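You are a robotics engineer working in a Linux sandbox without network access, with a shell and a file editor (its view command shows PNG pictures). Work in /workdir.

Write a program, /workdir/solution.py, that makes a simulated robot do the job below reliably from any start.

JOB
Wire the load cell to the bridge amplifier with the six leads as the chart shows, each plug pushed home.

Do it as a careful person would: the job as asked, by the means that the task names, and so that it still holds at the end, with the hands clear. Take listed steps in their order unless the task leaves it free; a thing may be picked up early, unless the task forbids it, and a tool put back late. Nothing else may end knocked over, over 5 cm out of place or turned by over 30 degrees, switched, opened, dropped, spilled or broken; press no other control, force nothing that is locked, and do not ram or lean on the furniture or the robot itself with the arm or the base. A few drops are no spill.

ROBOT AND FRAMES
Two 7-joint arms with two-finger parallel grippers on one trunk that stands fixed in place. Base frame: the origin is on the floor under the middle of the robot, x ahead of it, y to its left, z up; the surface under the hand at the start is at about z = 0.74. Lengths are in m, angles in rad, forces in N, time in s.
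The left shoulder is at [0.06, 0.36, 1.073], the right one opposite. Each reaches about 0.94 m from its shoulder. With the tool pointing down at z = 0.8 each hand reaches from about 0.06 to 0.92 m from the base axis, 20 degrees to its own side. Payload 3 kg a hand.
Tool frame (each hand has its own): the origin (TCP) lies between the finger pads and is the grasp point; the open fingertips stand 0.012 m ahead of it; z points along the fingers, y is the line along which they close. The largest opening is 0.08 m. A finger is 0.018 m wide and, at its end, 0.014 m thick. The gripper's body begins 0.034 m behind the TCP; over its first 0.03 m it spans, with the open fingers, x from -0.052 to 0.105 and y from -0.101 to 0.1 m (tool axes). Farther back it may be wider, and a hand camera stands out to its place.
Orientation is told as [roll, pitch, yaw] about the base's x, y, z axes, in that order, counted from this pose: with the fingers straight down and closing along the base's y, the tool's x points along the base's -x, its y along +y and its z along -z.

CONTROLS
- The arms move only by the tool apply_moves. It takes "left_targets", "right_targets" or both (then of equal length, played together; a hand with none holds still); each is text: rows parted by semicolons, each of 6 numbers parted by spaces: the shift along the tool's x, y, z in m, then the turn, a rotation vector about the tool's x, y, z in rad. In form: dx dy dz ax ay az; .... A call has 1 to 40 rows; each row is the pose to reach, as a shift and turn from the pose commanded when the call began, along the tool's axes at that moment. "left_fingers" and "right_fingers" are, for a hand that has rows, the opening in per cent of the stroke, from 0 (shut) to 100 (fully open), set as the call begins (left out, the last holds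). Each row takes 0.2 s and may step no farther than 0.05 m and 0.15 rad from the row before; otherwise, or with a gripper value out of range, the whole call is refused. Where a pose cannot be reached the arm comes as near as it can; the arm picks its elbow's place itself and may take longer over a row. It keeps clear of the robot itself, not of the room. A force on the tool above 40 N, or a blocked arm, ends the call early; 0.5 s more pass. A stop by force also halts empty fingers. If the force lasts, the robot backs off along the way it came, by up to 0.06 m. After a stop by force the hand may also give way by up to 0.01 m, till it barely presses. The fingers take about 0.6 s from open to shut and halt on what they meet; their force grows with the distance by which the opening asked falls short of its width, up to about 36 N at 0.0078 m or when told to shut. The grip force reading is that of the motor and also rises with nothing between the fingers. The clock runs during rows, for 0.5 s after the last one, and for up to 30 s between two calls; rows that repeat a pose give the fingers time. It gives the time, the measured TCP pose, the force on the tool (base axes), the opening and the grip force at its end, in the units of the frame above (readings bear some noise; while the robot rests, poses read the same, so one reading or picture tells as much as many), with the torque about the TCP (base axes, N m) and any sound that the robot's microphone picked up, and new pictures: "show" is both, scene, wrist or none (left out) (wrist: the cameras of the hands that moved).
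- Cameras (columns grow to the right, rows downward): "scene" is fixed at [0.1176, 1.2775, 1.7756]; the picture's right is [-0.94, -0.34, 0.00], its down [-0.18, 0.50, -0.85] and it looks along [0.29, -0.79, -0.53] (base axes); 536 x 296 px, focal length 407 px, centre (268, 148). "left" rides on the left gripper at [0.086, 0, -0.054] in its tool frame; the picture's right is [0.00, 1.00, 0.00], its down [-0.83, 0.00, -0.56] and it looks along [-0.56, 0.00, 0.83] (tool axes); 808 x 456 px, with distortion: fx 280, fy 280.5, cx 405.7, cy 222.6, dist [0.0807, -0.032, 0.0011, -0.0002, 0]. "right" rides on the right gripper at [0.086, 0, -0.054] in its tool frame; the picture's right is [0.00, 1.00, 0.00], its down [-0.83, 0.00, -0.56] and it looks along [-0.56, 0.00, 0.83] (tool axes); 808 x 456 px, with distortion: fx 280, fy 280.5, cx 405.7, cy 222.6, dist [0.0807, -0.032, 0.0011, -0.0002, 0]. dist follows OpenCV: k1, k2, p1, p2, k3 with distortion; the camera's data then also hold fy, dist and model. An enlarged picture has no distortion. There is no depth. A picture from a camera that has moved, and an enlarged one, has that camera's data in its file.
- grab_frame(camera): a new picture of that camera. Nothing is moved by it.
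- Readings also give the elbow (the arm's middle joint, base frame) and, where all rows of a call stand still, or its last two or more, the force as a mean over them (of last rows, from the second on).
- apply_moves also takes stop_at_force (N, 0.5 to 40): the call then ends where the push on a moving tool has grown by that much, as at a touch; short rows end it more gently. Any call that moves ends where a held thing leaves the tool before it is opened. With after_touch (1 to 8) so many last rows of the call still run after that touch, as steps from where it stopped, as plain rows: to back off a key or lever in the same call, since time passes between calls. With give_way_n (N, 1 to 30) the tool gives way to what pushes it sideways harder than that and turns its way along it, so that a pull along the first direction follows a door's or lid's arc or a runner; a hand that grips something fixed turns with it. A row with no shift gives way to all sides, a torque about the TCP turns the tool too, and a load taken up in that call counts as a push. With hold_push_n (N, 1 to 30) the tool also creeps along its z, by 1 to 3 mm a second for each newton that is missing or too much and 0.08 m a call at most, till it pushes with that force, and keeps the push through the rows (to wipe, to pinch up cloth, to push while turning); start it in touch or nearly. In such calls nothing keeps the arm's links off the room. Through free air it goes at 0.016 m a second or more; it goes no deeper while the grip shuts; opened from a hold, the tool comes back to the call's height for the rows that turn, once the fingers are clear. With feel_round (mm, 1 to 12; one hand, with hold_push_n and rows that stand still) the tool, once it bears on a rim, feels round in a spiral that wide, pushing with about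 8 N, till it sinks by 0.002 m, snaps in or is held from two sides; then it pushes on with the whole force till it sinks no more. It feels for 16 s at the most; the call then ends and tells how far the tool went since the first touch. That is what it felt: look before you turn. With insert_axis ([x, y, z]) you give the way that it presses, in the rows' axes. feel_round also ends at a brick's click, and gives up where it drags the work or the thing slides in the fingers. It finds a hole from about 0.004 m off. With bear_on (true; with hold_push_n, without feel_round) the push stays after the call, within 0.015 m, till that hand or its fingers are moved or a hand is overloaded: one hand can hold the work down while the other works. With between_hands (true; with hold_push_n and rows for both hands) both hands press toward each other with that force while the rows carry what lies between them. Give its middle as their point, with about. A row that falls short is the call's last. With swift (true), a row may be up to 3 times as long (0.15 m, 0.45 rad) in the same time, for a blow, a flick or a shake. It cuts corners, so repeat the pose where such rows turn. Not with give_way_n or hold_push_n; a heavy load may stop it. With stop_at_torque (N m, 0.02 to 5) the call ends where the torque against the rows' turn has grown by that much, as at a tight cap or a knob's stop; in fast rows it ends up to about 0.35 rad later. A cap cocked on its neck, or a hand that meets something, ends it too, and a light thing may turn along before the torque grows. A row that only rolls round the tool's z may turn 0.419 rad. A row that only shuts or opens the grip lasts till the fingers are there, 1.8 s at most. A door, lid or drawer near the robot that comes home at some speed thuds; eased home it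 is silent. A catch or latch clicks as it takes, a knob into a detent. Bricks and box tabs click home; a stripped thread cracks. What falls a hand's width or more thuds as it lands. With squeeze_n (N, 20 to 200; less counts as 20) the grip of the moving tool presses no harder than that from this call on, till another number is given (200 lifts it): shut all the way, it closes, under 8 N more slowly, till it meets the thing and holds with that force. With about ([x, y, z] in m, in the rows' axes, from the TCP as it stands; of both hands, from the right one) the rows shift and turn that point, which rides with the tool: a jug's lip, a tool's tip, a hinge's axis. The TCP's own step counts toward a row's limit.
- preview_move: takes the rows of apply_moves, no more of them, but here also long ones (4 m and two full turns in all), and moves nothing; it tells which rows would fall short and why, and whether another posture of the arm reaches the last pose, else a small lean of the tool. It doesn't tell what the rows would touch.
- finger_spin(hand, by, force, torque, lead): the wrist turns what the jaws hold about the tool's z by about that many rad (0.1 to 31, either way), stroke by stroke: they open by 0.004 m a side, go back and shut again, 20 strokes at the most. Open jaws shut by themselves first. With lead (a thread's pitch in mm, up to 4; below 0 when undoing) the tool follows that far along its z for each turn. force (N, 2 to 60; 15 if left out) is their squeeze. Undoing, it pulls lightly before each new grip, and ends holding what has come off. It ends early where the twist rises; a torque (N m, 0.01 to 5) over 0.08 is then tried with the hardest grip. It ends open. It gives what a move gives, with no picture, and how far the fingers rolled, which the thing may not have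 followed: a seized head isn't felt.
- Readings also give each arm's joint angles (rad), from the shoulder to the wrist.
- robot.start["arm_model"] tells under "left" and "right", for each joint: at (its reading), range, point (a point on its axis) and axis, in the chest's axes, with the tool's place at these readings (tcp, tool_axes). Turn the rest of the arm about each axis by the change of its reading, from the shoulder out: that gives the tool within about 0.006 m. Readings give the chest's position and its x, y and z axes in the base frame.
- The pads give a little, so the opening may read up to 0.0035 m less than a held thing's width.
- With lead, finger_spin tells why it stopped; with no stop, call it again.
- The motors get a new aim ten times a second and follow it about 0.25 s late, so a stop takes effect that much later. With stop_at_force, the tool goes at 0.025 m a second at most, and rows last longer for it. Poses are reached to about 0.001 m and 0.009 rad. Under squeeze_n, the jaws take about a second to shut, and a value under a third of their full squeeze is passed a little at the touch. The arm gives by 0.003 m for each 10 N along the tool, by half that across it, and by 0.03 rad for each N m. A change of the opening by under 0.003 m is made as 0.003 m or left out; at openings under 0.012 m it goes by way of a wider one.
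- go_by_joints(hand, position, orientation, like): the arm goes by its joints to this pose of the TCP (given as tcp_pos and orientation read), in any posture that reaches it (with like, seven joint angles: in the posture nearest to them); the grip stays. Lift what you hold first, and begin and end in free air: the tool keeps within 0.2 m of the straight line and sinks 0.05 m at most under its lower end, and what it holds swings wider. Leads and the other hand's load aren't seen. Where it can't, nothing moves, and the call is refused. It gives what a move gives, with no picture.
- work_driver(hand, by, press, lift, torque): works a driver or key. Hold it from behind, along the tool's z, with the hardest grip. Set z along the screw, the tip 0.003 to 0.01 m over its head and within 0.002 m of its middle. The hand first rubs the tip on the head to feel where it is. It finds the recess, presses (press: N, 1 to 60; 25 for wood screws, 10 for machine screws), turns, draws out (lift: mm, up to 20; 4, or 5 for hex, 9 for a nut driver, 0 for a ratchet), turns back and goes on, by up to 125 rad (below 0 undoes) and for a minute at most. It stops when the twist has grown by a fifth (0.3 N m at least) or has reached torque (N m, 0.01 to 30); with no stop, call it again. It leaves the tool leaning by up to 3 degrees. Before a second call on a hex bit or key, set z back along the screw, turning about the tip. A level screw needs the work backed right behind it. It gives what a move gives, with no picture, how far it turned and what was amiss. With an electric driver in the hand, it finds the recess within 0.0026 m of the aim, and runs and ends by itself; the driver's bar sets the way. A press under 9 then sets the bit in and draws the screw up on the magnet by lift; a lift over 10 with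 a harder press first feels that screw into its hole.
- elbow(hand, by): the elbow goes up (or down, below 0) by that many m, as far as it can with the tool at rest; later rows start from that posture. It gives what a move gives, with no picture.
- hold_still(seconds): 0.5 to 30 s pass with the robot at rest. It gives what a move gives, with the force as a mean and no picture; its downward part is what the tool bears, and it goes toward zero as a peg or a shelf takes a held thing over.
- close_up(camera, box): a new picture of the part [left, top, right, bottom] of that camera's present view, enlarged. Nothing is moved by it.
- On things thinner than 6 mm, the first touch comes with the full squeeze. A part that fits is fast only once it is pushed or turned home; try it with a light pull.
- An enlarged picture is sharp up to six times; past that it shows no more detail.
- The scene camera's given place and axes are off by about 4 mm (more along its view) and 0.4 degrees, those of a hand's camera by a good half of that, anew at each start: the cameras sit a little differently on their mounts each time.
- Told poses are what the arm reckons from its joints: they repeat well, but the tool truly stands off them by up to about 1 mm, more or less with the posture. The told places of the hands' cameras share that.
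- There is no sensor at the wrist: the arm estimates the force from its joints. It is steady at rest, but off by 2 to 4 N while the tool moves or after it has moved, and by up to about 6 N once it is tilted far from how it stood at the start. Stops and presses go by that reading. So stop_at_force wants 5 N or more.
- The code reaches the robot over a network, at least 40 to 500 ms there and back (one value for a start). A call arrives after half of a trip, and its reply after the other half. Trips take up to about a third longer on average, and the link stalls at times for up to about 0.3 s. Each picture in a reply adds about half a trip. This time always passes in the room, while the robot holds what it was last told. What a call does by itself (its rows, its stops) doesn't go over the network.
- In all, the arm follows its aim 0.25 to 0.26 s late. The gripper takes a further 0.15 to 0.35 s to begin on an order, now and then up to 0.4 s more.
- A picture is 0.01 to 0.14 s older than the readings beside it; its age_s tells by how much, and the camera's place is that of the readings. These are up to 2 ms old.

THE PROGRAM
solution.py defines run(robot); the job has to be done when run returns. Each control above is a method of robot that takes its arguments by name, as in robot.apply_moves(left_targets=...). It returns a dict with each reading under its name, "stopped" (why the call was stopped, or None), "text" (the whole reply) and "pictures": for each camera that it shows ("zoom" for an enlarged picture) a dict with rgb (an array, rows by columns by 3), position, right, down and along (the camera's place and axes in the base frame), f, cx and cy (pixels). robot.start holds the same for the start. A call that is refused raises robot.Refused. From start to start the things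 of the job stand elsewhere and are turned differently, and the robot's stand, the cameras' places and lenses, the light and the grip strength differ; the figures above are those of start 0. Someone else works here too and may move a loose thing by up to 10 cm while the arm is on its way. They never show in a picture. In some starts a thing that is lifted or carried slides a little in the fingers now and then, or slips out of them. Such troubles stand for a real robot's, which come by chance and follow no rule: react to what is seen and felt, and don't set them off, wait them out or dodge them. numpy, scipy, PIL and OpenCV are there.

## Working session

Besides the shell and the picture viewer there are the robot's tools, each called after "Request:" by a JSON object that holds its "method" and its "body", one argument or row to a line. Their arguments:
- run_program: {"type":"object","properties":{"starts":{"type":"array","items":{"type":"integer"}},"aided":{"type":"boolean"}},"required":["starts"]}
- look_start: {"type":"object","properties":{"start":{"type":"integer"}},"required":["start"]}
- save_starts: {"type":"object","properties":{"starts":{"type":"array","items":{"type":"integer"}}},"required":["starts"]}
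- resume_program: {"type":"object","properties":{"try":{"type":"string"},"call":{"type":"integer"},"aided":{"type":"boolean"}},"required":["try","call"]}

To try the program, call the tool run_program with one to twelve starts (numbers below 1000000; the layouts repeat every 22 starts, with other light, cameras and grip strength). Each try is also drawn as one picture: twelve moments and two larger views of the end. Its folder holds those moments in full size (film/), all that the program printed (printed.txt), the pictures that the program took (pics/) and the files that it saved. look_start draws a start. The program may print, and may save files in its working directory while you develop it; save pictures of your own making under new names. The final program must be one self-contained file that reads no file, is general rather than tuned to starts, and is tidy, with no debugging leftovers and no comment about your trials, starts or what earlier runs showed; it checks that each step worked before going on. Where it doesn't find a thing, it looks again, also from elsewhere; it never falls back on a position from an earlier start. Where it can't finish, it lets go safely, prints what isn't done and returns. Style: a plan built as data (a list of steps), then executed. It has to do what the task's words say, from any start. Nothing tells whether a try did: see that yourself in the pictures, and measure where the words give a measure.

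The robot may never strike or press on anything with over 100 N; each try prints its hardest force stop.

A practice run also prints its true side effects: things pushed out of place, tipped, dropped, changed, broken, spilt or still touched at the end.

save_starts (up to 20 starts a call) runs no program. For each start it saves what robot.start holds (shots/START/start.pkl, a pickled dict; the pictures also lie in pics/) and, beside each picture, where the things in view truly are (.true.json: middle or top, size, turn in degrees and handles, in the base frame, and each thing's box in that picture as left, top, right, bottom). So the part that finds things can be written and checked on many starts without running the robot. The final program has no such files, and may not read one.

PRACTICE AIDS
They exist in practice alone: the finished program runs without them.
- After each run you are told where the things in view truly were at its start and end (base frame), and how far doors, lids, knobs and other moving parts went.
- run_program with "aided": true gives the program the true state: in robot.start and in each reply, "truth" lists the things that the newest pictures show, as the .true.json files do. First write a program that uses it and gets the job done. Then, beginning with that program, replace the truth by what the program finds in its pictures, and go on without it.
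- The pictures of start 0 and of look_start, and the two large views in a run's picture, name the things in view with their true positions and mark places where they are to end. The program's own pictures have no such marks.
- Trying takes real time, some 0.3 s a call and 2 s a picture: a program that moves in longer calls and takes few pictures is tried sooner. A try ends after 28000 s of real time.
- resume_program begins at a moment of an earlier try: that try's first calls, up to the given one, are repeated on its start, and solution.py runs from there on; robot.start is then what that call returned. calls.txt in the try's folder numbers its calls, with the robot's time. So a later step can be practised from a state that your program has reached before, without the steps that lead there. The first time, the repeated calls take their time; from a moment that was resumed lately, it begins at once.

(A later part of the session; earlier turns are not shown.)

```bash
cd /workdir && cat src/68_plugging.py src/70_job.py
```

```text
# ---------------------------------------------------------------- pushing a plug home

FIT = 0.004                                     # the stiff last stretch of a plug's way
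FREE_PUSH = {"cell": 24, "amplifier": 10.5}     # the push under which an instrument is sure to stay put
BRACE = np.array([-0.047, 0.0, -0.0452])        # the place on the gripper's body that holds the amplifier down
BRACE_TILT = rad(22.5)


class Plugging:
    """One plug's way into its socket.

    A stiff plug needs a harder push than the light amplifier stands. So the gripper's body bears down on the
    amplifier's top edge, and the hand turns about that edge till the plug snaps home.
    """

    def __init__(self, hands, hand, box, index):
        self.hands, self.hand, self.box, self.index = hands, hand, box, index
        self.socket = box.sockets()[index]
        self.edge = self.socket + (BOX_HEIGHT[box.name] - SOCKET_HEIGHT) * UP
        self.snaps, self.unloaded = hands.heard.count("snap"), hands.force(hand)

    @property
    def pose(self):
        return self.hands.pose(self.hand)

    @property
    def snapped(self):
        return self.hands.heard.count("snap") > self.snaps

    def push(self, direction):
        return (self.unloaded - self.hands.force(self.hand)) @ direction

    def move(self, *waypoints, **options):
        if not self.hands.move(self.hand, *waypoints, **options):
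            raise Setback("a move was stopped: " + self.hands.reply["stopped"])

    def settle(self, target, rounds):
        """Close in on a pose, against the friction in the joints."""
        for share in [1] + [0.7] * (rounds - 1):
            miss = target - self.pose
            if abs(miss[:3]).max() > 0.00025 or abs(miss[3:]).max() > 0.006:
                self.move(self.pose + share * miss, speed=0.005)

    def turned(self, pivot, angle):
        """The present pose with the plug's nose raised by a small angle about a point."""
        return self.pose + np.r_[angle * np.cross(self.pose[:3] - pivot, self.box.leftward), 0, angle, 0]

    def feed(self, end, limit):
        """Advance step by step till the plug snaps or resists; gives the way that was left, and eases off."""
        inward = self.box.inward
        trace = []
        for _ in range(28):
            miss, push = (end - self.pose)[:3], self.push(inward)
            gap = miss @ inward
            trace.append(f"{gap*1000:.1f}:{push:.0f}")
            if self.snapped or gap < -FIT or push > (10.5 if gap > 0.0065 else limit):
                break
            self.move(shifted(self.pose, (0.002 if push < 6 else 0.0013) * inward + 0.5 * miss[2] * UP))
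        log("  push", *trace, "SNAP" if self.snapped else "NO", self.hands.force(self.hand) - self.unloaded, miss[2])
        self.move(shifted(self.pose, -0.0003 * push * inward), speed=0.015)
        return gap

    def enter(self, home):
        """Bring the pin into the hole; tells whether it went in as far as the fit."""
        inward = self.box.inward
        self.move(shifted(home, 0.02 * UP - (PIN + 0.008) * inward), shifted(home, -(PIN + 0.007) * inward), speed=0.05)
        self.settle(shifted(home, -(PIN + 0.004) * inward), 2)
        self.unloaded = self.hands.force(self.hand)
        self.move(shifted(home, (0.003 - PIN) * inward), speed=0.012)
        return self.feed(home, FREE_PUSH[self.box.name]) < 0.0065 or self.snapped

    def take_standing(self):
        """Grip a plug that was left in the socket and push it up to the fit; tells whether there was one."""
        home = socket_pose(self.box, self.index)
        self.move(*(shifted(home, height * UP - FIT * self.box.inward) for height in (0.02, -0.001)), speed=0.02)
        self.move(opening=0)
        self.unloaded = self.hands.force(self.hand)
        found = self.hands.opening(self.hand) > 0.009
        if found:
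            self.feed(home, FREE_PUSH[self.box.name])
        return found

    def resting(self, clearance):
        return pose(self.edge - attitude(self.box.yaw, BRACE_TILT) @ (BRACE + clearance * UP), self.box.yaw, BRACE_TILT)

    def brace(self):
        """Feel for the edge, take the plug anew just over it, and dip its nose so that it comes level when home."""
        self.move(self.resting(0.003), speed=0.006)
        self.move(self.resting(-0.0035), speed=0.0025)
        felt = (self.edge - self.pose[:3]) @ attitude(*self.pose[3:])[:, 2] - BRACE[2]
        log("  felt", felt, self.push(-UP))
        self.settle(self.resting(felt + 0.0011), 5)
        self.move(opening=0)
        log("  set", (self.edge - self.pose[:3]) @ attitude(*self.pose[3:]) - BRACE - felt * UP, np.degrees(self.pose[4]), self.hands.opening(self.hand))
        self.settle(self.turned(self.socket + 0.005 * self.box.inward, -rad(3.3)), 2)

    def lever(self):
        inward, wanted = self.box.inward, 16 * self.box.inward - 18 * UP
        for _ in range(9):
            if self.push(-UP) < 15:
                self.move(shifted(self.pose, 0.0006 * (self.push(-UP) > 4) * inward - 0.0016 * UP), speed=0.004)
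        start = self.pose
        trace = []
        for _ in range(14):
            e = (self.edge - self.pose[:3]) @ attitude(*self.pose[3:]) * 1000
            trace.append(f"{np.degrees(self.pose[4]):.1f}d/{e[0]:.1f}:{self.push(inward):.0f},{self.push(-UP):.0f}")
            if self.snapped or self.pose[4] > start[4] + rad(6):
                break
            lacking = sum(np.clip((wanted @ way - self.push(way)) / 6000, -0.001, 0.001) * way for way in (inward, UP))
            self.move(shifted(self.turned(self.edge, rad(0.7)), lacking))
        log("  lever", *trace, "SNAP" if self.snapped else "NO")
        self.move(shifted(self.pose, -0.0003 * (self.push(inward) * inward + self.push(UP) * UP)), speed=0.015)

    def drive_home(self):
        """Push a plug on that stands at the fit. Let go, it sits straight in its hole, so each try takes it anew."""
        for _ in range(3):
            if self.snapped:
                break
            self.move(opening=0.017)
            if self.box.name == "amplifier":
                self.brace()
                self.lever()
            else:
                home = socket_pose(self.box, self.index)
                self.settle(shifted(home, -FIT * self.box.inward - 0.001 * UP), 3)
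                self.move(opening=0)
                self.feed(shifted(self.pose, FIT * self.box.inward), 30)
        return self.snapped

    def withdraw(self):
        """Draw the pin out again, but rather leave it than drag the instrument along."""
        if not self.hands.move(self.hand, shifted(self.pose, -(PIN + 0.006) * self.box.inward), speed=0.008, stop_at_force=14):
            self.move(opening=0.02)
            raise Setback("a plug sticks in its socket")


# ---------------------------------------------------------------- the job

# Places (x, y to the hand's own side, z) and tilts from which the hands' cameras survey the bench.
LOOKOUTS = [((0.53, 0.22, 1.15), rad(-20)), ((0.45, 0.28, 1.12), rad(-25)), ((0.64, 0.34, 1.08), rad(-10))]
BOX_SIDE = {"cell": 1, "amplifier": -1}


class Job:
    def __init__(self, robot):
        self.hands = Hands(robot)
        self.boxes = {}
        self.bench = None
        self.pinned = {}
        self.seated = set()
        self.begun = set()
        self.tried = []

    def socket(self, colour, name):
        """Index of the socket that the chart gives a lead on this instrument."""
        cell, _, amplifier = CHART[COLOURS.index(colour)]
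        return LABELS[name].index(cell if name == "cell" else amplifier)

    def open_ends(self, colour):
        return [name for name in LABELS if (colour, name) not in self.seated]

    # ---- moving

    def route(self, hand, target):
        """Waypoints that bring a hand to a pose over everything on the bench."""
        start = self.hands.pose(hand)
        return [shifted(end, max(TRAVEL - end[2], 0) * UP) for end in (start, target)] + [target]

    def anchor(self, colour, name):
        """Where the cord leaves a plug that is in its socket."""
        return self.boxes[name].sockets()[self.socket(colour, name)] - 0.05 * self.boxes[name].inward

    def go(self, hand, *waypoints, **options):
        if not self.hands.move(hand, *waypoints, **options):
            raise Setback("a move was stopped: " + self.hands.reply["stopped"])

    def reached(self, hand, target):
        miss = self.hands.pose(hand) - target
        return np.linalg.norm(miss[:3]) < 0.01 and abs(miss[3:]).max() < 0.06

    def travel(self, targets, **options):
        if not self.hands.move_both({hand: self.route(hand, target) for hand, target in targets.items()}, **options):
            raise Setback("a move was stopped: " + self.hands.reply["stopped"])
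        for hand, target in targets.items():
            if not self.reached(hand, target):
                raise Setback(f"the {hand} arm fell short")

    def stand(self, place, tilt):
        targets = {hand: camera_pose(np.multiply(place, [1, SIDE[hand], 1]), 0, tilt) for hand in HANDS}
        if any(self.hands.twisted(hand) for hand in HANDS):
            self.park()
        self.travel(targets, opening=STROKE)

    def park(self):
        """Put down what the hands still hold, and take them well clear of the work."""
        hands = self.hands
        for hand in sorted(HANDS, key=hands.holds):
            if hands.holds(hand):
                here = hands.pose(hand)
                if here[2] > BENCH + 0.045:
                    hands.move(hand, *self.route(hand, pose([min(here[0], 0.6), here[1], TRAVEL], *here[3:])), speed=0.1)
                self.put_down(hand)
            if not self.reached(hand, PARKED[hand]):
                any(hands.move(hand, *self.route(hand, PARKED[hand]), speed=speed) for speed in (0.2, 0.05))
            if hands.twisted(hand) or not self.reached(hand, PARKED[hand]):
                log("untwist", hand, hands.pose(hand))
                hands.untwist(hand, PARKED[hand][:3])

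    # ---- looking

    def picture(self, hand, around=None):
        picture = self.hands.picture(hand, around)
        for box in self.boxes.values():
            for low, high in box.blocks():
                picture.hide(box.world(corners(low - 0.001, high + 0.001)))
        for colour, name in self.seated:
            hull = corners([-BODY - SLEEVE, -0.008, -0.008], [0, 0.008, 0.008])
            picture.hide(self.boxes[name].world(hull + [0, SOCKET_OFFSETS[self.socket(colour, name)], SOCKET_HEIGHT]))
        return picture

    def locate(self, picture, name):
        """Find an instrument in a picture: where it was last seen, or else anywhere."""
        known = self.boxes.get(name)
        box = known and fit_box(known, [picture])
        if not box or np.linalg.norm(box.middle - known.middle) > 0.004:
            rough = find_box(picture, name) or known and fit_box(known, [picture], reach=0.016)
            box = rough and fit_box(rough, [picture]) or box
        if box:
            if known and np.linalg.norm(box.middle - known.middle) > 0.002: log("box", name, box.middle - known.middle, np.degrees(box.yaw - known.yaw))
            self.boxes[name] = box
        return box

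    def find_instruments(self):
        """Look at both panels; gives the picture of each."""
        found = set()
        for place in ((0.52, 0.17, 0.93), (0.48, 0.22, 0.95), (0.56, 0.15, 0.92)):
            self.stand(place, TILT)
            pictures = [self.hands.picture(hand) for hand in HANDS]
            found |= {name for name, picture in zip(LABELS, pictures) if self.locate(picture, name)}
            if len(found) == len(LABELS):
                return dict(zip(LABELS, pictures))
        raise Setback("the instruments were not found")

    def plans(self, lookout):
        self.stand(*lookout)
        return [Plan(self.picture(hand), (0.62, 0.0), (0.36, 0.72), 0.0015) for hand in HANDS]

    def map_bench(self):
        """See where the bench is bare, and which leads run under an instrument."""
        survey = Survey([plan for lookout in LOOKOUTS[::-1] for plan in self.plans(lookout)])
        self.bench = survey.seen
        planner = Planner(self.hands, self.boxes, survey, self.bench, self.tried)
        for colour in COLOURS:
            plugs = survey.plugs(colour)[:2]
            if len(plugs) == len(self.open_ends(colour)) == 2 and (name := planner.pinning(plugs)):
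                self.pinned[colour] = name

    def find_lead(self, colour):
        """Survey the bench, from more and more places, till the lead's loose plugs are seen."""
        plans, wanted = [], len(self.open_ends(colour))
        for lookout in LOOKOUTS:
            plans += self.plans(lookout)
            survey = Survey(plans)
            plugs = [plug for plug in survey.plugs(colour) if plug.score > 0.33][:wanted]
            if len(plugs) == wanted and plugs[-1].score > 0.47:
                break
        if not plugs:
            raise Setback(f"no loose {colour} plug is in sight")
        return Planner(self.hands, self.boxes, survey, self.bench, self.tried), plugs

    # ---- taking hold and letting go

    def aim(self, grip):
        """The grip's pose, corrected by a close look from over it."""
        middle = grip.pose[:3] * [1, 1, 0] + BENCH * UP
        plan = Plan(self.picture(grip.hand, middle + corners([-0.06, -0.06, 0], [0.06, 0.06, 0])), middle, 0.06, 0.0005)
        if grip.tail:
            points, _ = Survey([plan]).cord(grip.plug.colour)
            aside = heading(grip.pose[3] + np.pi / 2)
            near = points[(abs((points - middle) @ heading(grip.pose[3])) < 0.007) & (abs((points - middle) @ aside) < 0.012)]
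            if len(near):
                return shifted(grip.pose, np.median((near - middle) @ aside) * aside)
        else:
            for plug in plan.plugs(grip.plug.colour):
                if np.linalg.norm(plug.centre - grip.plug.centre) < 0.012 and abs(wrap(plug.yaw - grip.plug.yaw)) < rad(20):
                    return self.hands.unwound(grip.hand, plug_pose(plug, grip.backward, grip.pose[4], grip.skew))
        raise Setback(f"the {grip.plug.colour} lead is not where it was seen")

    def take(self, grip):
        hands, hand = self.hands, grip.hand
        self.tried.append(grip)
        self.travel({**PARKED, hand: shifted(grip.pose, 0.125 * UP + 0.015 * heading(grip.pose[3]))}, opening=grip.opening)
        target = self.aim(grip)
        hands.move(hand, shifted(target, 0.09 * UP), shifted(target, 0.012 * UP), speed=0.1)
        hands.move(hand, target, speed=0.015, stop_at_force=6)
        hands.move(hand, opening=0)
        least, most = (0.001, 0.0055) if grip.tail else (0.009, 0.0125)
        if not least < hands.opening(hand) < most:
            hands.move(hand, opening=grip.opening)
            raise Setback(f"the fingers did not close on the {grip.plug.colour} lead alone")

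    def let_go(self, hand, away=0):
        self.hands.move(hand, opening=0.02)
        self.hands.move(hand, shifted(self.hands.pose(hand), 0.04 * UP + away), speed=0.08)

    def put_down(self, hand):
        here = self.hands.pose(hand)
        self.hands.move(hand, shifted(here, (lowest(here[4]) + 0.002 - here[2]) * UP), speed=0.012, stop_at_force=6)
        self.let_go(hand)

    def lift(self, grip, *waypoints):
        """Raise a lead gently; if it catches on something, put it back."""
        start = self.hands.pose(grip.hand)
        if not self.hands.move(grip.hand, *waypoints, stop_at_force=10):
            if self.hands.holds(grip.hand):
                self.go(grip.hand, shifted(start, min(self.hands.pose(grip.hand)[2] - start[2], 0.14) * UP), shifted(start, 0.012 * UP), speed=0.1)
                self.put_down(grip.hand)
            raise Setback(f"the {grip.plug.colour} lead did not come up freely")

    def lay_down(self, planner, grip):
        """Bring the plug of the held lead to a bare place and let go."""
        hand, colour = grip.hand, grip.plug.colour
        ends = self.open_ends(colour)
        anchor = next((self.anchor(colour, name) for name in LABELS if name not in ends), None)
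        over, down = planner.laying_down(grip, BOX_SIDE[ends[0]], anchor)
        start, height = self.hands.pose(hand), max(over[2], TRAVEL)
        self.lift(grip, *(shifted(end, (height - end[2]) * UP) for end in (start, over)))
        self.go(hand, over, shifted(down, 0.012 * UP), speed=0.1)
        self.put_down(hand)

    def lay_out(self, planner, grip, name, curl):
        """Hoist a lead by the plug that is meant for this instrument, and lay its other plug ready."""
        over, lowered = planner.laying_out(grip, curl, self.anchor(grip.plug.colour, name))
        start = self.hands.pose(grip.hand)
        self.lift(grip, shifted(start, 0.14 * UP), shifted((2 * start + over) / 3, 0.2 * UP), over)
        self.go(grip.hand, lowered, speed=0.1)

    # ---- leads that an instrument stands on

    def draw_out(self, planner, plugs, box):
        """Lean the instrument with the right hand while the left one draws the lead out from under it."""
        hands, colour = self.hands, plugs[0].colour
        near, far = (pick(plugs, key=lambda plug: box.local(plug.centre)[0]) for pick in (min, max))
        grips = [grip for plug in plugs for grip in planner.any_grips(plug) if grip.hand == "left"]
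        if not grips:
            raise Setback(f"no hand can get at the {colour} lead")
        grip = min(grips, key=lambda grip: grip.cost - 2 * grip.backward + 0.5 * (grip.plug is far))
        start, end = planner.drawing_out(grip, near if grip.plug is far else far, box)
        bend = box.local((near.at(-0.19) + far.at(-0.19)) / 2)
        ways = [tipping_poses(box, way) for way in ((1, -1) if bend[0] < 0.06 else (-1, 1)) if (box.name, way) in TIPPING_HOLDS]
        log("draw out", plugs, grip, end, bend, [min(hands.slack("right", target) for target in way) for way in ways])
        self.take(grip)
        self.go("left", start, speed=0.05)
        for clear, *leaning in ways:
            if min(hands.slack("right", target) for target in (clear, *leaning)) < 0.003:
                continue
            self.travel({"right": shifted(clear, 0.05 * UP)}, opening=0)
            drawn = (hands.move("right", clear, speed=0.02, stop_at_force=8)
                     and hands.move("right", *leaning, speed=0.01, stop_at_force=30)
                     and hands.move("left", end, stop_at_force=10))
            log("drawn", drawn, hands.pose("left") - end, hands.force("left"), hands.force("right"))
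            hands.move("right", leaning[0], clear, speed=0.01)
            self.travel({"right": PARKED["right"]})
            if drawn:
                del self.pinned[colour]
                break
        self.put_down("left")

    def free(self, colour):
        if colour in self.pinned:
            self.draw_out(*self.find_lead(colour), self.boxes[self.pinned[colour]])
            self.find_instruments()
            self.map_bench()
        if colour in self.pinned:
            raise Setback(f"the {colour} lead still runs under the {self.pinned[colour]}")

    # ---- plugging in

    def hover(self, colour, name):
        box = self.boxes[name]
        return shifted(socket_pose(box, self.socket(colour, name)), 0.04 * UP - (PIN + 0.025) * box.inward)

    def look_at(self, hand, name):
        if not self.locate(self.hands.picture(hand), name):
            raise Setback(f"the {name} is not where it was seen")
        return self.boxes[name]

    def approach(self, hand, colour, name):
        """Carry a plug to over its socket, and see that the instrument still stands there."""
        for _ in range(3):
            hover = self.hover(colour, name)
            self.travel({hand: shifted(hover, (TRAVEL - hover[2]) * UP)}, speed=0.15)
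            self.look_at(hand, name)
            if np.linalg.norm((self.hover(colour, name) - hover)[:3]) < 0.01:
                return
        raise Setback(f"the {name} does not stay in one place")

    def lie(self, hand):
        """See how the plug lies in the fingers, with the other hand's camera beside it."""
        hands, here = self.hands, self.hands.pose(hand)
        watcher, side = OTHER[hand], -SIDE[hand]
        place = [here[0] - 0.14, np.clip(here[1] + 0.33 * side, -0.47, 0.56), TRAVEL + 0.02]
        self.travel({watcher: camera_pose(place, -side * rad(65), rad(38))}, opening=STROKE)
        hands.picture(watcher, here[:3] + corners([-0.03, 0, -0.035], [0.05, 0, 0.02]))
        fingers = here[:3] + corners([0, -0.02, -0.015], [0, 0.02, 0.03]) @ attitude(*here[3:]).T
        lie, score = held_plug(hands.picture(hand, fingers), here)
        log("lie", np.r_[lie[:3] * 1000, np.degrees(lie[3])].round(1), score)
        return lie

    def insert(self, hand, colour, name):
        index = self.socket(colour, name)
        self.approach(hand, colour, name)
        for lift in (0.0, 0.0015, -0.0015):
            self.go(hand, self.hover(colour, name), speed=0.06)
            lie, box = self.lie(hand), self.look_at(hand, name)
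            home = socket_pose(box, index, lie)
            if abs(home[4] - TILT + lie[3]) > rad(3.5):
                raise Setback(f"the {colour} plug lies askew in the fingers")
            plugging = Plugging(self.hands, hand, box, index)
            self.begun.add((colour, name))
            if plugging.enter(shifted(home, lift * UP)):
                return self.finish(plugging, colour)
            plugging.withdraw()
        raise Setback(f"the {colour} plug did not find its socket")

    def finish(self, plugging, colour):
        try:
            plugging.drive_home()
        finally:
            if plugging.snapped:
                self.seated.add((colour, plugging.box.name))
            self.let_go(plugging.hand, -0.015 * plugging.box.inward)
        if (colour, plugging.box.name) not in self.seated:
            raise Setback(f"the {colour} plug did not go home")

    def connect(self, colour):
        """Plug in both ends of a lead."""
        for _ in range(6):
            ends = self.open_ends(colour)
            if not ends:
                return
            planner, plugs = self.find_lead(colour)
            options = []
            for plug, other in zip(plugs, plugs[::-1]):
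                curl = planner.curl(plug, other) if other is not plug else 0
                for grip in planner.plug_grips(plug):
                    for name in ends:
                        strain = planner.strain(grip.hand, socket_pose(self.boxes[name], self.socket(colour, name)))
                        if grip.cost < 2 and strain < 1:
                            options.append((grip.cost + strain + 1.5 * (curl == BOX_SIDE[name]), grip, name, curl or -BOX_SIDE[name]))
            log(colour, plugs)
            if options:
                _, grip, name, curl = min(options, key=lambda option: option[0])
                log("direct", name, grip, "twisted" * (curl == BOX_SIDE[name]))
                self.take(grip)
                try:
                    if len(ends) == 2:
                        self.lay_out(planner, grip, name, curl)
                    self.insert(grip.hand, colour, name)
                except Setback as trouble:
                    log("trouble", trouble)
                    if self.hands.holds(grip.hand):
                        self.lay_down(planner, grip)
                    raise
            else:
                ways = [grip for plug in plugs for grip in planner.any_grips(plug)]
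                if not ways:
                    raise Setback(f"no hand can get at the {colour} lead")
                grip = min(ways, key=lambda way: way.cost)
                log("relocate", grip)
                self.take(grip)
                self.lay_down(planner, grip)
        raise Setback(f"the {colour} lead did not come to lie handy")

    # ---- checking

    def press_home(self, colour, name):
        """Take hold of a plug that stands in its socket, and push it."""
        hands, box, index = self.hands, self.boxes[name], self.socket(colour, name)
        hand = max(HANDS, key=lambda hand: hands.slack(hand, socket_pose(box, index)))
        self.travel({**PARKED, hand: self.hover(colour, name)}, opening=0.02, speed=0.1)
        plugging = Plugging(hands, hand, self.look_at(hand, name), index)
        if plugging.take_standing():
            self.finish(plugging, colour)
        else:
            self.seated.discard((colour, name))
            self.begun.discard((colour, name))
            self.let_go(hand)

    def inspect(self):
        """Strike off the plugs that have left their sockets, and press those that were not heard to stay home."""
        pictures = self.find_instruments()
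        self.begun -= {(colour, name) for colour, name in self.begun if vacant(pictures[name], self.boxes[name], self.socket(colour, name))}
        self.seated &= self.begun
        log("inspect", len(self.begun), len(self.seated), self.hands.heard.count("snap"), self.hands.heard.count("pop"))
        for end in sorted(self.begun - self.seated) + sorted(self.seated):
            if end not in self.seated or self.hands.heard.count("snap") - self.hands.heard.count("pop") < len(self.seated):
                self.press_home(*end)

    def attempt(self, step, *arguments):
        """Carry out a step of the plan; after a setback, clear the hands, look round and begin the step anew."""
        for again in (False, True, True, True):
            try:
                if again:
                    self.park()
                    self.inspect()
                return step(*arguments)
            except (Setback, self.hands.robot.Refused) as trouble:
                print(trouble)


def run(robot):
    job = Job(robot)
    wiring = [(job.connect, colour) for colour in ("green", "white", "blue", "black", "red", "yellow")]
    plan = [(job.find_instruments,), (job.map_bench,), *((job.free, colour) for colour in COLOURS),
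            *wiring, (job.inspect,), *wiring, (job.inspect,), (job.park,)]
    for step in plan:
        job.attempt(*step)
    missing = [f"{colour} lead to the {name}" for colour in COLOURS for name in job.open_ends(colour)]
    print("Not done: " + ", ".join(missing) if missing else "All twelve plugs are home.")
```

Request:
{"method": "run_program", "body": {
  "starts": [1,2,5,6,9,10,13,16,20,21],
  "aided": true
}}

```text
start 1: the program ran to its end; ended at 966 s after 577 calls; force stops 0; side effects: none; picture: runs/041_start1/film.png
truly, at the start (base frame, m): red lead middle [0.721, 0.253, 0.742]; red plug middle [0.732, 0.382, 0.746], turned 87.0 degrees; red plug middle [0.778, 0.387, 0.746], turned -177.0 degrees; blue lead middle [0.537, -0.347, 0.742]; blue plug middle [0.507, -0.209, 0.746], turned 22.0 degrees; blue plug middle [0.553, -0.206, 0.746], turned 180.0 degrees; green lead middle [0.646, -0.104, 0.742]; green plug middle [0.641, 0.038, 0.746], turned 169.0 degrees; green plug middle [0.687, 0.032, 0.746], turned 167.0 degrees; white lead middle [0.784, -0.471, 0.742]; white plug middle [0.742, -0.336, 0.746], turned -176.0 degrees; white plug middle [0.787, -0.329, 0.746], turned -177.0 degrees; yellow lead middle [0.578, 0.274, 0.742]; yellow plug middle [0.515, 0.401, 0.746], turned -175.0 degrees; yellow plug middle [0.559, 0.415, 0.746], turned 23.0 degrees; black lead middle [0.507, -0.136, 0.742]
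truly, at the end (base frame, m): red lead middle [0.615, 0.072, 0.756]; red plug middle [0.719, 0.204, 0.78], turned 92.0 degrees; red plug middle [0.747, -0.067, 0.78], turned 86.0 degrees; blue lead middle [0.622, 0.005, 0.756]; blue plug middle [0.723, 0.167, 0.78], turned -84.0 degrees; blue plug middle [0.746, -0.141, 0.78], turned -83.0 degrees; green lead middle [0.635, -0.046, 0.753]; green plug middle [0.724, 0.13, 0.78], turned -79.0 degrees; green plug middle [0.746, -0.215, 0.78], turned -84.0 degrees; white lead middle [0.635, -0.085, 0.755]; white plug middle [0.726, 0.093, 0.78], turned -70.0 degrees; white plug middle [0.746, -0.252, 0.78], turned -83.0 degrees; yellow lead middle [0.628, -0.059, 0.768]; yellow plug middle [0.728, 0.056, 0.78], turned 90.0 degrees; yellow plug middle [0.746, -0.178, 0.78], turned 88.0 degrees; black lead middle [0.605, -0.045, 0.755]
[577] All twelve plugs are home.
12 seated 12 0 None

start 2: the program ran to its end; ended at 511 s after 367 calls; force stops 2, the hardest at 44 N; side effects: none; picture: runs/041_start2/film.png
truly, at the start (base frame, m): red lead middle [0.674, 0.193, 0.742]; red plug middle [0.64, 0.331, 0.746], turned 26.0 degrees; red plug middle [0.686, 0.335, 0.746], turned -179.0 degrees; blue lead middle [0.546, -0.29, 0.742]; blue plug middle [0.544, -0.149, 0.746], turned 10.0 degrees; blue plug middle [0.589, -0.155, 0.746], turned 168.0 degrees; green lead middle [0.663, -0.084, 0.742]; green plug middle [0.62, 0.051, 0.746], turned -176.0 degrees; green plug middle [0.666, 0.058, 0.746], turned -177.0 degrees; white lead middle [0.651, -0.378, 0.742]; white plug middle [0.619, -0.24, 0.746], turned 180.0 degrees; white plug middle [0.665, -0.237, 0.746], turned 178.0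 degrees; yellow lead middle [0.505, 0.222, 0.742]; yellow plug middle [0.437, 0.347, 0.746], turned -173.0 degrees; yellow plug middle [0.481, 0.362, 0.746], turned 25.0 degrees; black lead middle [0.481, -0.077, 0.742]
truly, at the end (base frame, m): red lead middle [0.674, 0.193, 0.742]; red plug middle [0.64, 0.331, 0.746], turned 26.0 degrees; red plug middle [0.686, 0.335, 0.746], turned 179.0 degrees; blue lead middle [0.546, -0.29, 0.742]; blue plug middle [0.544, -0.149, 0.746], turned 51.0 degrees; blue plug middle [0.589, -0.155, 0.746], turned 155.0 degrees; green lead middle [0.631, -0.012, 0.758]; green plug middle [0.713, 0.168, 0.78], turned -85.0 degrees; green plug middle [0.75, -0.178, 0.78], turned -84.0 degrees; white lead middle [0.554, -0.166, 0.744]; white plug middle [0.536, 0.026, 0.746], turned -2.0 degrees; white plug middle [0.732, -0.207, 0.747], turned -112.0 degrees; yellow lead middle [0.5, 0.22, 0.742]; yellow plug middle [0.437, 0.346, 0.746], turned 18.0 degrees; yellow plug middle [0.481, 0.362, 0.746], turned 44.0 degrees; black lead middle [0.49, -0.086, 0.742]
ABORT
2 seated 2 0 ['104:the green plug did not go home', '169:a move was stopped: stopped in row 1 (right hand): the force', '235:a move was stopped: stopped in row 1 (right hand): the force', '367:the white plug did not go home']

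start 5: the program ran to its end; ended at 556 s after 357 calls; force stops 0; side effects: none; picture: runs/041_start5/film.png
truly, at the start (base frame, m): red lead middle [0.825, 0.226, 0.775]; red plug middle [0.797, 0.349, 0.746], turned 7.0 degrees; red plug middle [0.844, 0.355, 0.746], turned -175.0 degrees; blue lead middle [0.697, -0.447, 0.744]; blue plug middle [0.601, -0.34, 0.746], turned 15.0 degrees; blue plug middle [0.64, -0.318, 0.746], turned 22.0 degrees; green lead middle [0.773, -0.098, 0.742]; green plug middle [0.696, 0.021, 0.746], turned -159.0 degrees; green plug middle [0.738, 0.039, 0.746], turned -161.0 degrees; white lead middle [0.67, -0.39, 0.743]; white plug middle [0.675, -0.245, 0.746], turned 161.0 degrees; white plug middle [0.721, -0.262, 0.746], turned 7.0 degrees; yellow lead middle [0.647, 0.161, 0.742]; yellow plug middle [0.578, 0.285, 0.746], turned -172.0 degrees; yellow plug middle [0.621, 0.3, 0.746], turned 26.0 degrees; black lead middle [0.623, -0.139, 0.742]
truly, at the end (base frame, m): red lead middle [0.585, 0.375, 0.744]; red plug middle [0.807, 0.344, 0.746], turned 82.0 degrees; blue lead middle [0.697, -0.447, 0.744]; blue plug middle [0.601, -0.34, 0.746], turned 15.0 degrees; blue plug middle [0.64, -0.318, 0.746], turned 22.0 degrees; green lead middle [0.642, 0.185, 0.748]; green plug middle [0.782, 0.078, 0.779], turned -61.0 degrees; green plug middle [0.57, 0.099, 0.746], turned 22.0 degrees; white lead middle [0.67, -0.39, 0.743]; white plug middle [0.675, -0.245, 0.746], turned 161.0 degrees; white plug middle [0.721, -0.262, 0.746], turned 7.0 degrees; yellow lead middle [0.649, 0.166, 0.742]; yellow plug middle [0.577, 0.288, 0.746], turned 133.0 degrees; yellow plug middle [0.59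, 0.291, 0.746], turned -152.0 degrees; black lead middle [0.618, -0.136, 0.742]; black plug middle [0.569, -0.009, 0.746], turned 14.0 degrees
ABORT
0 seated 0 0 ['166:the green plug did not go home', '237:the green plug did not go home', '297:the green plug did not go home', '357:the green plug did not go home']

start 6: the program ran to its end; ended at 622 s after 364 calls; force stops 2, the hardest at 40 N; side effects: none; picture: runs/041_start6/film.png
truly, at the start (base frame, m): red lead middle [0.71, 0.203, 0.742]; red plug middle [0.701, 0.315, 0.746], turned 145.0 degrees; red plug middle [0.742, 0.338, 0.746], turned -153.0 degrees; blue lead middle [0.689, -0.255, 0.742]; blue plug middle [0.651, -0.118, 0.746], turned 25.0 degrees; blue plug middle [0.697, -0.114, 0.746], turned -177.0 degrees; green lead middle [0.736, -0.047, 0.742]; green plug middle [0.667, 0.077, 0.746], turned -164.0 degrees; green plug middle [0.71, 0.093, 0.746], turned 169.0 degrees; white lead middle [0.754, -0.485, 0.742]; white plug middle [0.737, -0.344, 0.746], turned 174.0 degrees; white plug middle [0.783, -0.346, 0.746], turned 172.0 degrees; yellow lead middle [0.555, 0.28, 0.742]; yellow plug middle [0.593, 0.417, 0.746], turned 143.0 degrees; yellow plug middle [0.635, 0.397, 0.746], turned -19.0 degrees; black lead middle [0.54, -0.056, 0.742]
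truly, at the end (base frame, m): red lead middle [0.71, 0.203, 0.742]; red plug middle [0.701, 0.315, 0.746], turned 145.0 degrees; red plug middle [0.742, 0.338, 0.746], turned -154.0 degrees; blue lead middle [0.712, -0.205, 0.762]; blue plug middle [0.65, -0.156, 0.747], turned -152.0 degrees; blue plug middle [0.791, -0.125, 0.78], turned 92.0 degrees; green lead middle [0.701, -0.033, 0.765]; green plug middle [0.792, -0.199, 0.78], turned 81.0 degrees; green plug middle [0.788, 0.134, 0.78], turned 89.0 degrees; white lead middle [0.686, -0.078, 0.767]; white plug middle [0.789, 0.098, 0.78], turned -83.0 degrees; white plug middle [0.793, -0.236, 0.78], turned -82.0 degrees; yellow lead middle [0.555, 0.28, 0.742]; yellow plug middle [0.593, 0.417, 0.746], turned 143.0 degrees; yellow plug middle [0.635, 0.397, 0.746], turned -19.0 degrees; black lead middle [0.54, -0.056, 0.742]
ABORT
4 seated 4 0 ['166:a move was stopped: stopped in row 1 (right hand): the force', '249:the blue lead did not come up freely', '271:the blue lead is not where it was seen', '364:a move was stopped: stopped in row 1 (right hand): the force']

start 9: the program ran to its end; ended at 469 s after 383 calls; force stops 0; side effects: none; picture: runs/041_start9/film.png
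truly, at the start (base frame, m): red lead middle [0.685, 0.271, 0.742]; red plug middle [0.725, 0.408, 0.746], turned -5.0 degrees; red plug middle [0.766, 0.387, 0.746], turned 151.0 degrees; blue lead middle [0.449, -0.44, 0.742]; blue plug middle [0.511, -0.312, 0.746], turned -16.0 degrees; blue plug middle [0.549, -0.338, 0.746], turned 142.0 degrees; green lead middle [0.699, -0.146, 0.742]; green plug middle [0.639, -0.018, 0.746], turned -167.0 degrees; green plug middle [0.683, -0.005, 0.746], turned -167.0 degrees; white lead middle [0.643, -0.403, 0.742]; white plug middle [0.622, -0.263, 0.746], turned 175.0 degrees; white plug middle [0.668, -0.263, 0.746], turned 174.0 degrees; yellow lead middle [0.554, 0.25, 0.742]; yellow plug middle [0.585, 0.389, 0.746], turned 146.0 degrees; yellow plug middle [0.628, 0.372, 0.746], turned -16.0 degrees; black lead middle [0.536, -0.205, 0.742]
truly, at the end (base frame, m): red lead middle [0.685, 0.271, 0.742]; red plug middle [0.725, 0.408, 0.746], turned -5.0 degrees; red plug middle [0.766, 0.387, 0.746], turned 151.0 degrees; blue lead middle [0.449, -0.44, 0.742]; blue plug middle [0.511, -0.312, 0.746], turned -16.0 degrees; blue plug middle [0.549, -0.338, 0.746], turned 142.0 degrees; green lead middle [0.613, -0.083, 0.764]; green plug middle [0.739, 0.083, 0.779], turned -91.0 degrees; green plug middle [0.701, -0.247, 0.78], turned -47.0 degrees; white lead middle [0.643, -0.403, 0.742]; white plug middle [0.622, -0.263, 0.746], turned 175.0 degrees; white plug middle [0.668, -0.263, 0.746], turned 174.0 degrees; yellow lead middle [0.558, 0.249, 0.742]; yellow plug middle [0.585, 0.389, 0.746], turned -11.0 degrees; yellow plug middle [0.628, 0.372, 0.746], turned -18.0 degrees; black lead middle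 [0.536, -0.205, 0.742]
ABORT
1 seated 1 0 ['210:the green plug did not go home', '270:the green plug did not go home', '323:the green plug did not go home', '383:the green plug did not go home']

start 10: the program ran to its end; ended at 734 s after 445 calls; force stops 0; side effects: none; picture: runs/041_start10/film.png
truly, at the start (base frame, m): red lead middle [0.576, 0.152, 0.743]; red plug middle [0.564, 0.293, 0.746], turned -3.0 degrees; red plug middle [0.611, 0.289, 0.746], turned 0.0 degrees; blue lead middle [0.634, -0.349, 0.742]; blue plug middle [0.54, -0.244, 0.746], turned 35.0 degrees; blue plug middle [0.579, -0.219, 0.746], turned -151.0 degrees; green lead middle [0.682, -0.053, 0.742]; green plug middle [0.631, 0.079, 0.746], turned -174.0 degrees; green plug middle [0.676, 0.088, 0.746], turned -176.0 degrees; white lead middle [0.72, -0.366, 0.742]; white plug middle [0.644, -0.246, 0.746], turned -162.0 degrees; white plug middle [0.687, -0.228, 0.746], turned -163.0 degrees; yellow lead middle [0.545, 0.168, 0.744]; yellow plug middle [0.452, 0.278, 0.746], turned -149.0 degrees; yellow plug middle [0.493, 0.298, 0.746], turned -151.0 degrees; black lead middle [0.545, -0.139, 0.742]
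truly, at the end (base frame, m): red lead middle [0.576, 0.152, 0.743]; red plug middle [0.565, 0.293, 0.746], turned -2.0 degrees; red plug middle [0.611, 0.289, 0.746], turned 0.0 degrees; blue lead middle [0.613, 0.0, 0.757]; blue plug middle [0.706, 0.167, 0.78], turned 97.0 degrees; blue plug middle [0.745, -0.142, 0.78], turned -87.0 degrees; green lead middle [0.629, -0.051, 0.753]; green plug middle [0.711, 0.13, 0.78], turned -80.0 degrees; green plug middle [0.745, -0.216, 0.78], turned 79.0 degrees; white lead middle [0.674, -0.065, 0.759]; white plug middle [0.717, 0.094, 0.78], turned 99.0 degrees; white plug middle [0.745, -0.253, 0.78], turned -90.0 degrees; yellow lead middle [0.545, 0.168, 0.744]; yellow plug middle [0.452, 0.278, 0.746], turned -149.0 degrees; yellow plug middle [0.493, 0.298, 0.746], turned -151.0 degrees; black lead middle [0.627, 0.04, 0.773]
ABORT
7 seated 7 0 ['399:the black lead is not where it was seen', '414:the black lead is not where it was seen', '430:the black lead is not where it was seen', '445:the black lead is not where it was seen']

start 13: the program ran to its end; ended at 519 s after 320 calls; force stops 0; side effects: none; picture: runs/041_start13/film.png
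truly, at the start (base frame, m): red lead middle [0.804, 0.208, 0.742]; red plug middle [0.716, 0.32, 0.746], turned 38.0 degrees; red plug middle [0.757, 0.342, 0.746], turned 31.0 degrees; blue lead middle [0.693, -0.47, 0.742]; blue plug middle [0.611, -0.355, 0.746], turned 43.0 degrees; blue plug middle [0.652, -0.335, 0.746], turned -158.0 degrees; green lead middle [0.657, -0.124, 0.742]; green plug middle [0.683, 0.016, 0.746], turned 156.0 degrees; green plug middle [0.726, 0.0, 0.746], turned 154.0 degrees; white lead middle [0.663, -0.392, 0.745]; white plug middle [0.658, -0.253, 0.746], turned 127.0 degrees; white plug middle [0.704, -0.258, 0.746], turned 171.0 degrees; yellow lead middle [0.674, 0.174, 0.742]; yellow plug middle [0.612, 0.302, 0.746], turned -176.0 degrees; yellow plug middle [0.656, 0.315, 0.746], turned 22.0 degrees; black lead middle [0.41, -0.163, 0.742]
truly, at the end (base frame, m): red lead middle [0.586, 0.216, 0.744]; red plug middle [0.364, 0.19, 0.746], turned 79.0 degrees; red plug middle [0.74, 0.379, 0.746], turned -32.0 degrees; blue lead middle [0.693, -0.47, 0.742]; blue plug middle [0.611, -0.355, 0.746], turned 76.0 degrees; blue plug middle [0.652, -0.335, 0.746], turned 29.0 degrees; green lead middle [0.659, -0.112, 0.758]; green plug middle [0.747, 0.068, 0.78], turned -84.0 degrees; green plug middle [0.768, -0.283, 0.78], turned -91.0 degrees; white lead middle [0.65, -0.123, 0.748]; white plug middle [0.749, 0.031, 0.78], turned 91.0 degrees; white plug middle [0.758, -0.315, 0.746], turned 47.0 degrees; yellow lead middle [0.673, 0.174, 0.742]; yellow plug middle [0.612, 0.302, 0.746], turned 178.0 degrees; yellow plug middle [0.656, 0.315, 0.746], turned 20.0 degrees; black lead middle [0.409, -0.164, 0.742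]
ABORT
3 seated 3 0 ['296:the white plug did not go home', '304:no hand can get at the white lead', '312:no hand can get at the white lead', '320:no hand can get at the white lead']

start 16: the program ran to its end; ended at 1242 s after 685 calls; force stops 2, the hardest at 40 N; side effects: none; picture: runs/041_start16/film.png
truly, at the start (base frame, m): red lead middle [0.757, 0.282, 0.742]; red plug middle [0.76, 0.424, 0.746], turned 168.0 degrees; red plug middle [0.805, 0.416, 0.746], turned 166.0 degrees; blue lead middle [0.637, -0.458, 0.743]; blue plug middle [0.614, -0.319, 0.746], turned 179.0 degrees; blue plug middle [0.66, -0.318, 0.746], turned 179.0 degrees; green lead middle [0.609, -0.052, 0.742]; green plug middle [0.619, 0.09, 0.746], turned 163.0 degrees; green plug middle [0.664, 0.079, 0.746], turned 161.0 degrees; white lead middle [0.624, -0.369, 0.742]; white plug middle [0.604, -0.229, 0.746], turned 174.0 degrees; white plug middle [0.65, -0.23, 0.746], turned 170.0 degrees; yellow lead middle [0.63, 0.277, 0.742]; yellow plug middle [0.537, 0.384, 0.746], turned -161.0 degrees; yellow plug middle [0.576, 0.408, 0.746], turned 38.0 degrees; black lead middle [0.526, -0.148, 0.742]
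truly, at the end (base frame, m): red lead middle [0.597, 0.074, 0.756]; red plug middle [0.721, 0.202, 0.78], turned -82.0 degrees; red plug middle [0.717, -0.055, 0.78], turned -87.0 degrees; blue lead middle [0.605, 0.016, 0.756]; blue plug middle [0.722, 0.165, 0.78], turned -83.0 degrees; blue plug middle [0.719, -0.129, 0.78], turned -55.0 degrees; green lead middle [0.617, -0.039, 0.754]; green plug middle [0.722, 0.128, 0.78], turned -83.0 degrees; green plug middle [0.722, -0.203, 0.78], turned 89.0 degrees; white lead middle [0.618, -0.078, 0.755]; white plug middle [0.722, 0.091, 0.78], turned -85.0 degrees; white plug middle [0.724, -0.24, 0.78], turned -84.0 degrees; yellow lead middle [0.596, -0.055, 0.757]; yellow plug middle [0.724, 0.054, 0.78], turned 89.0 degrees; yellow plug middle [0.722, -0.166, 0.78], turned -52.0 degrees; black lead middle [0.587, -0.032, 0.755]
[685] All twelve plugs are home.
12 seated 12 0 ['439:a move was stopped: stopped in row 5 (left hand): the force ', '537:a move was stopped: stopped in row 1 (left hand): the force ']

start 20: the program ran to its end; ended at 1290 s after 701 calls; force stops 2, the hardest at 50 N; side effects: none; picture: runs/041_start20/film.png
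truly, at the start (base frame, m): red lead middle [0.767, 0.081, 0.742]; red plug middle [0.669, 0.184, 0.746], turned -152.0 degrees; red plug middle [0.707, 0.21, 0.746], turned -149.0 degrees; blue lead middle [0.602, -0.387, 0.742]; blue plug middle [0.546, -0.257, 0.746], turned 33.0 degrees; blue plug middle [0.591, -0.245, 0.746], turned -169.0 degrees; green lead middle [0.732, -0.122, 0.742]; green plug middle [0.696, 0.015, 0.746], turned -179.0 degrees; green plug middle [0.742, 0.019, 0.746], turned 179.0 degrees; white lead middle [0.698, -0.42, 0.742]; white plug middle [0.663, -0.282, 0.746], turned -179.0 degrees; white plug middle [0.709, -0.278, 0.746], turned 180.0 degrees; yellow lead middle [0.599, 0.161, 0.742]; yellow plug middle [0.503, 0.265, 0.746], turned -159.0 degrees; yellow plug middle [0.541, 0.29, 0.746], turned 39.0 degrees; black lead middle [0.597, -0.113, 0.742]
truly, at the end (base frame, m): red lead middle [0.673, 0.029, 0.76]; red plug middle [0.801, 0.156, 0.78], turned -91.0 degrees; red plug middle [0.79, -0.109, 0.78], turned -107.0 degrees; blue lead middle [0.702, -0.031, 0.759]; blue plug middle [0.8, 0.119, 0.78], turned -92.0 degrees; blue plug middle [0.78, -0.182, 0.78], turned -96.0 degrees; green lead middle [0.681, -0.078, 0.753]; green plug middle [0.799, 0.082, 0.78], turned -90.0 degrees; green plug middle [0.767, -0.255, 0.78], turned -96.0 degrees; white lead middle [0.676, -0.112, 0.755]; white plug middle [0.797, 0.045, 0.78], turned 83.0 degrees; white plug middle [0.761, -0.291, 0.78], turned -97.0 degrees; yellow lead middle [0.597, 0.16, 0.742]; yellow plug middle [0.503, 0.265, 0.746], turned 61.0 degrees; yellow plug middle [0.541, 0.29, 0.746], turned 39.0 degrees; black lead middle [0.66, -0.055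, 0.756]
ABORT
9 seated 9 0 ['321:the white plug did not go home', '355:a move was stopped: stopped in row 1 (right hand): the force', '532:the blue plug did not go home', '701:a move was stopped: stopped in row 3 (left hand): the force ']

start 21: the program ran to its end; ended at 1100 s after 694 calls; force stops 1, the hardest at 40 N; side effects: none; picture: runs/041_start21/film.png
truly, at the start (base frame, m): red lead middle [0.79, 0.085, 0.742]; red plug middle [0.742, 0.218, 0.746], turned 16.0 degrees; red plug middle [0.788, 0.226, 0.746], turned -176.0 degrees; blue lead middle [0.552, -0.339, 0.742]; blue plug middle [0.505, -0.206, 0.746], turned 29.0 degrees; blue plug middle [0.551, -0.197, 0.746], turned -173.0 degrees; green lead middle [0.657, -0.162, 0.742]; green plug middle [0.626, -0.023, 0.746], turned 177.0 degrees; green plug middle [0.672, -0.02, 0.746], turned 174.0 degrees; white lead middle [0.645, -0.443, 0.743]; white plug middle [0.626, -0.303, 0.746], turned -172.0 degrees; white plug middle [0.672, -0.304, 0.746], turned 167.0 degrees; yellow lead middle [0.468, 0.131, 0.742]; yellow plug middle [0.506, 0.268, 0.746], turned 143.0 degrees; yellow plug middle [0.548, 0.248, 0.746], turned -19.0 degrees; black lead middle [0.63, -0.283, 0.743]
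truly, at the end (base frame, m): red lead middle [0.584, -0.056, 0.756]; red plug middle [0.696, 0.083, 0.78], turned -74.0 degrees; red plug middle [0.718, -0.178, 0.779], turned 71.0 degrees; blue lead middle [0.597, -0.112, 0.755]; blue plug middle [0.702, 0.046, 0.78], turned -75.0 degrees; blue plug middle [0.721, -0.253, 0.78], turned -85.0 degrees; green lead middle [0.609, -0.164, 0.754]; green plug middle [0.711, 0.01, 0.78], turned 90.0 degrees; green plug middle [0.717, -0.327, 0.78], turned 85.0 degrees; white lead middle [0.615, -0.194, 0.756]; white plug middle [0.716, -0.364, 0.78], turned 95.0 degrees; white plug middle [0.718, -0.026, 0.78], turned -80.0 degrees; yellow lead middle [0.595, -0.176, 0.758]; yellow plug middle [0.725, -0.063, 0.78], turned 101.0 degrees; yellow plug middle [0.719, -0.29, 0.78], turned 86.0 degrees; black lead middle [0.594, -0.152, 0.756]
[694] All twelve plugs are home.
12 seated 12 0 ['124:a move was stopped: stopped in row 1 (right hand): the force']
```

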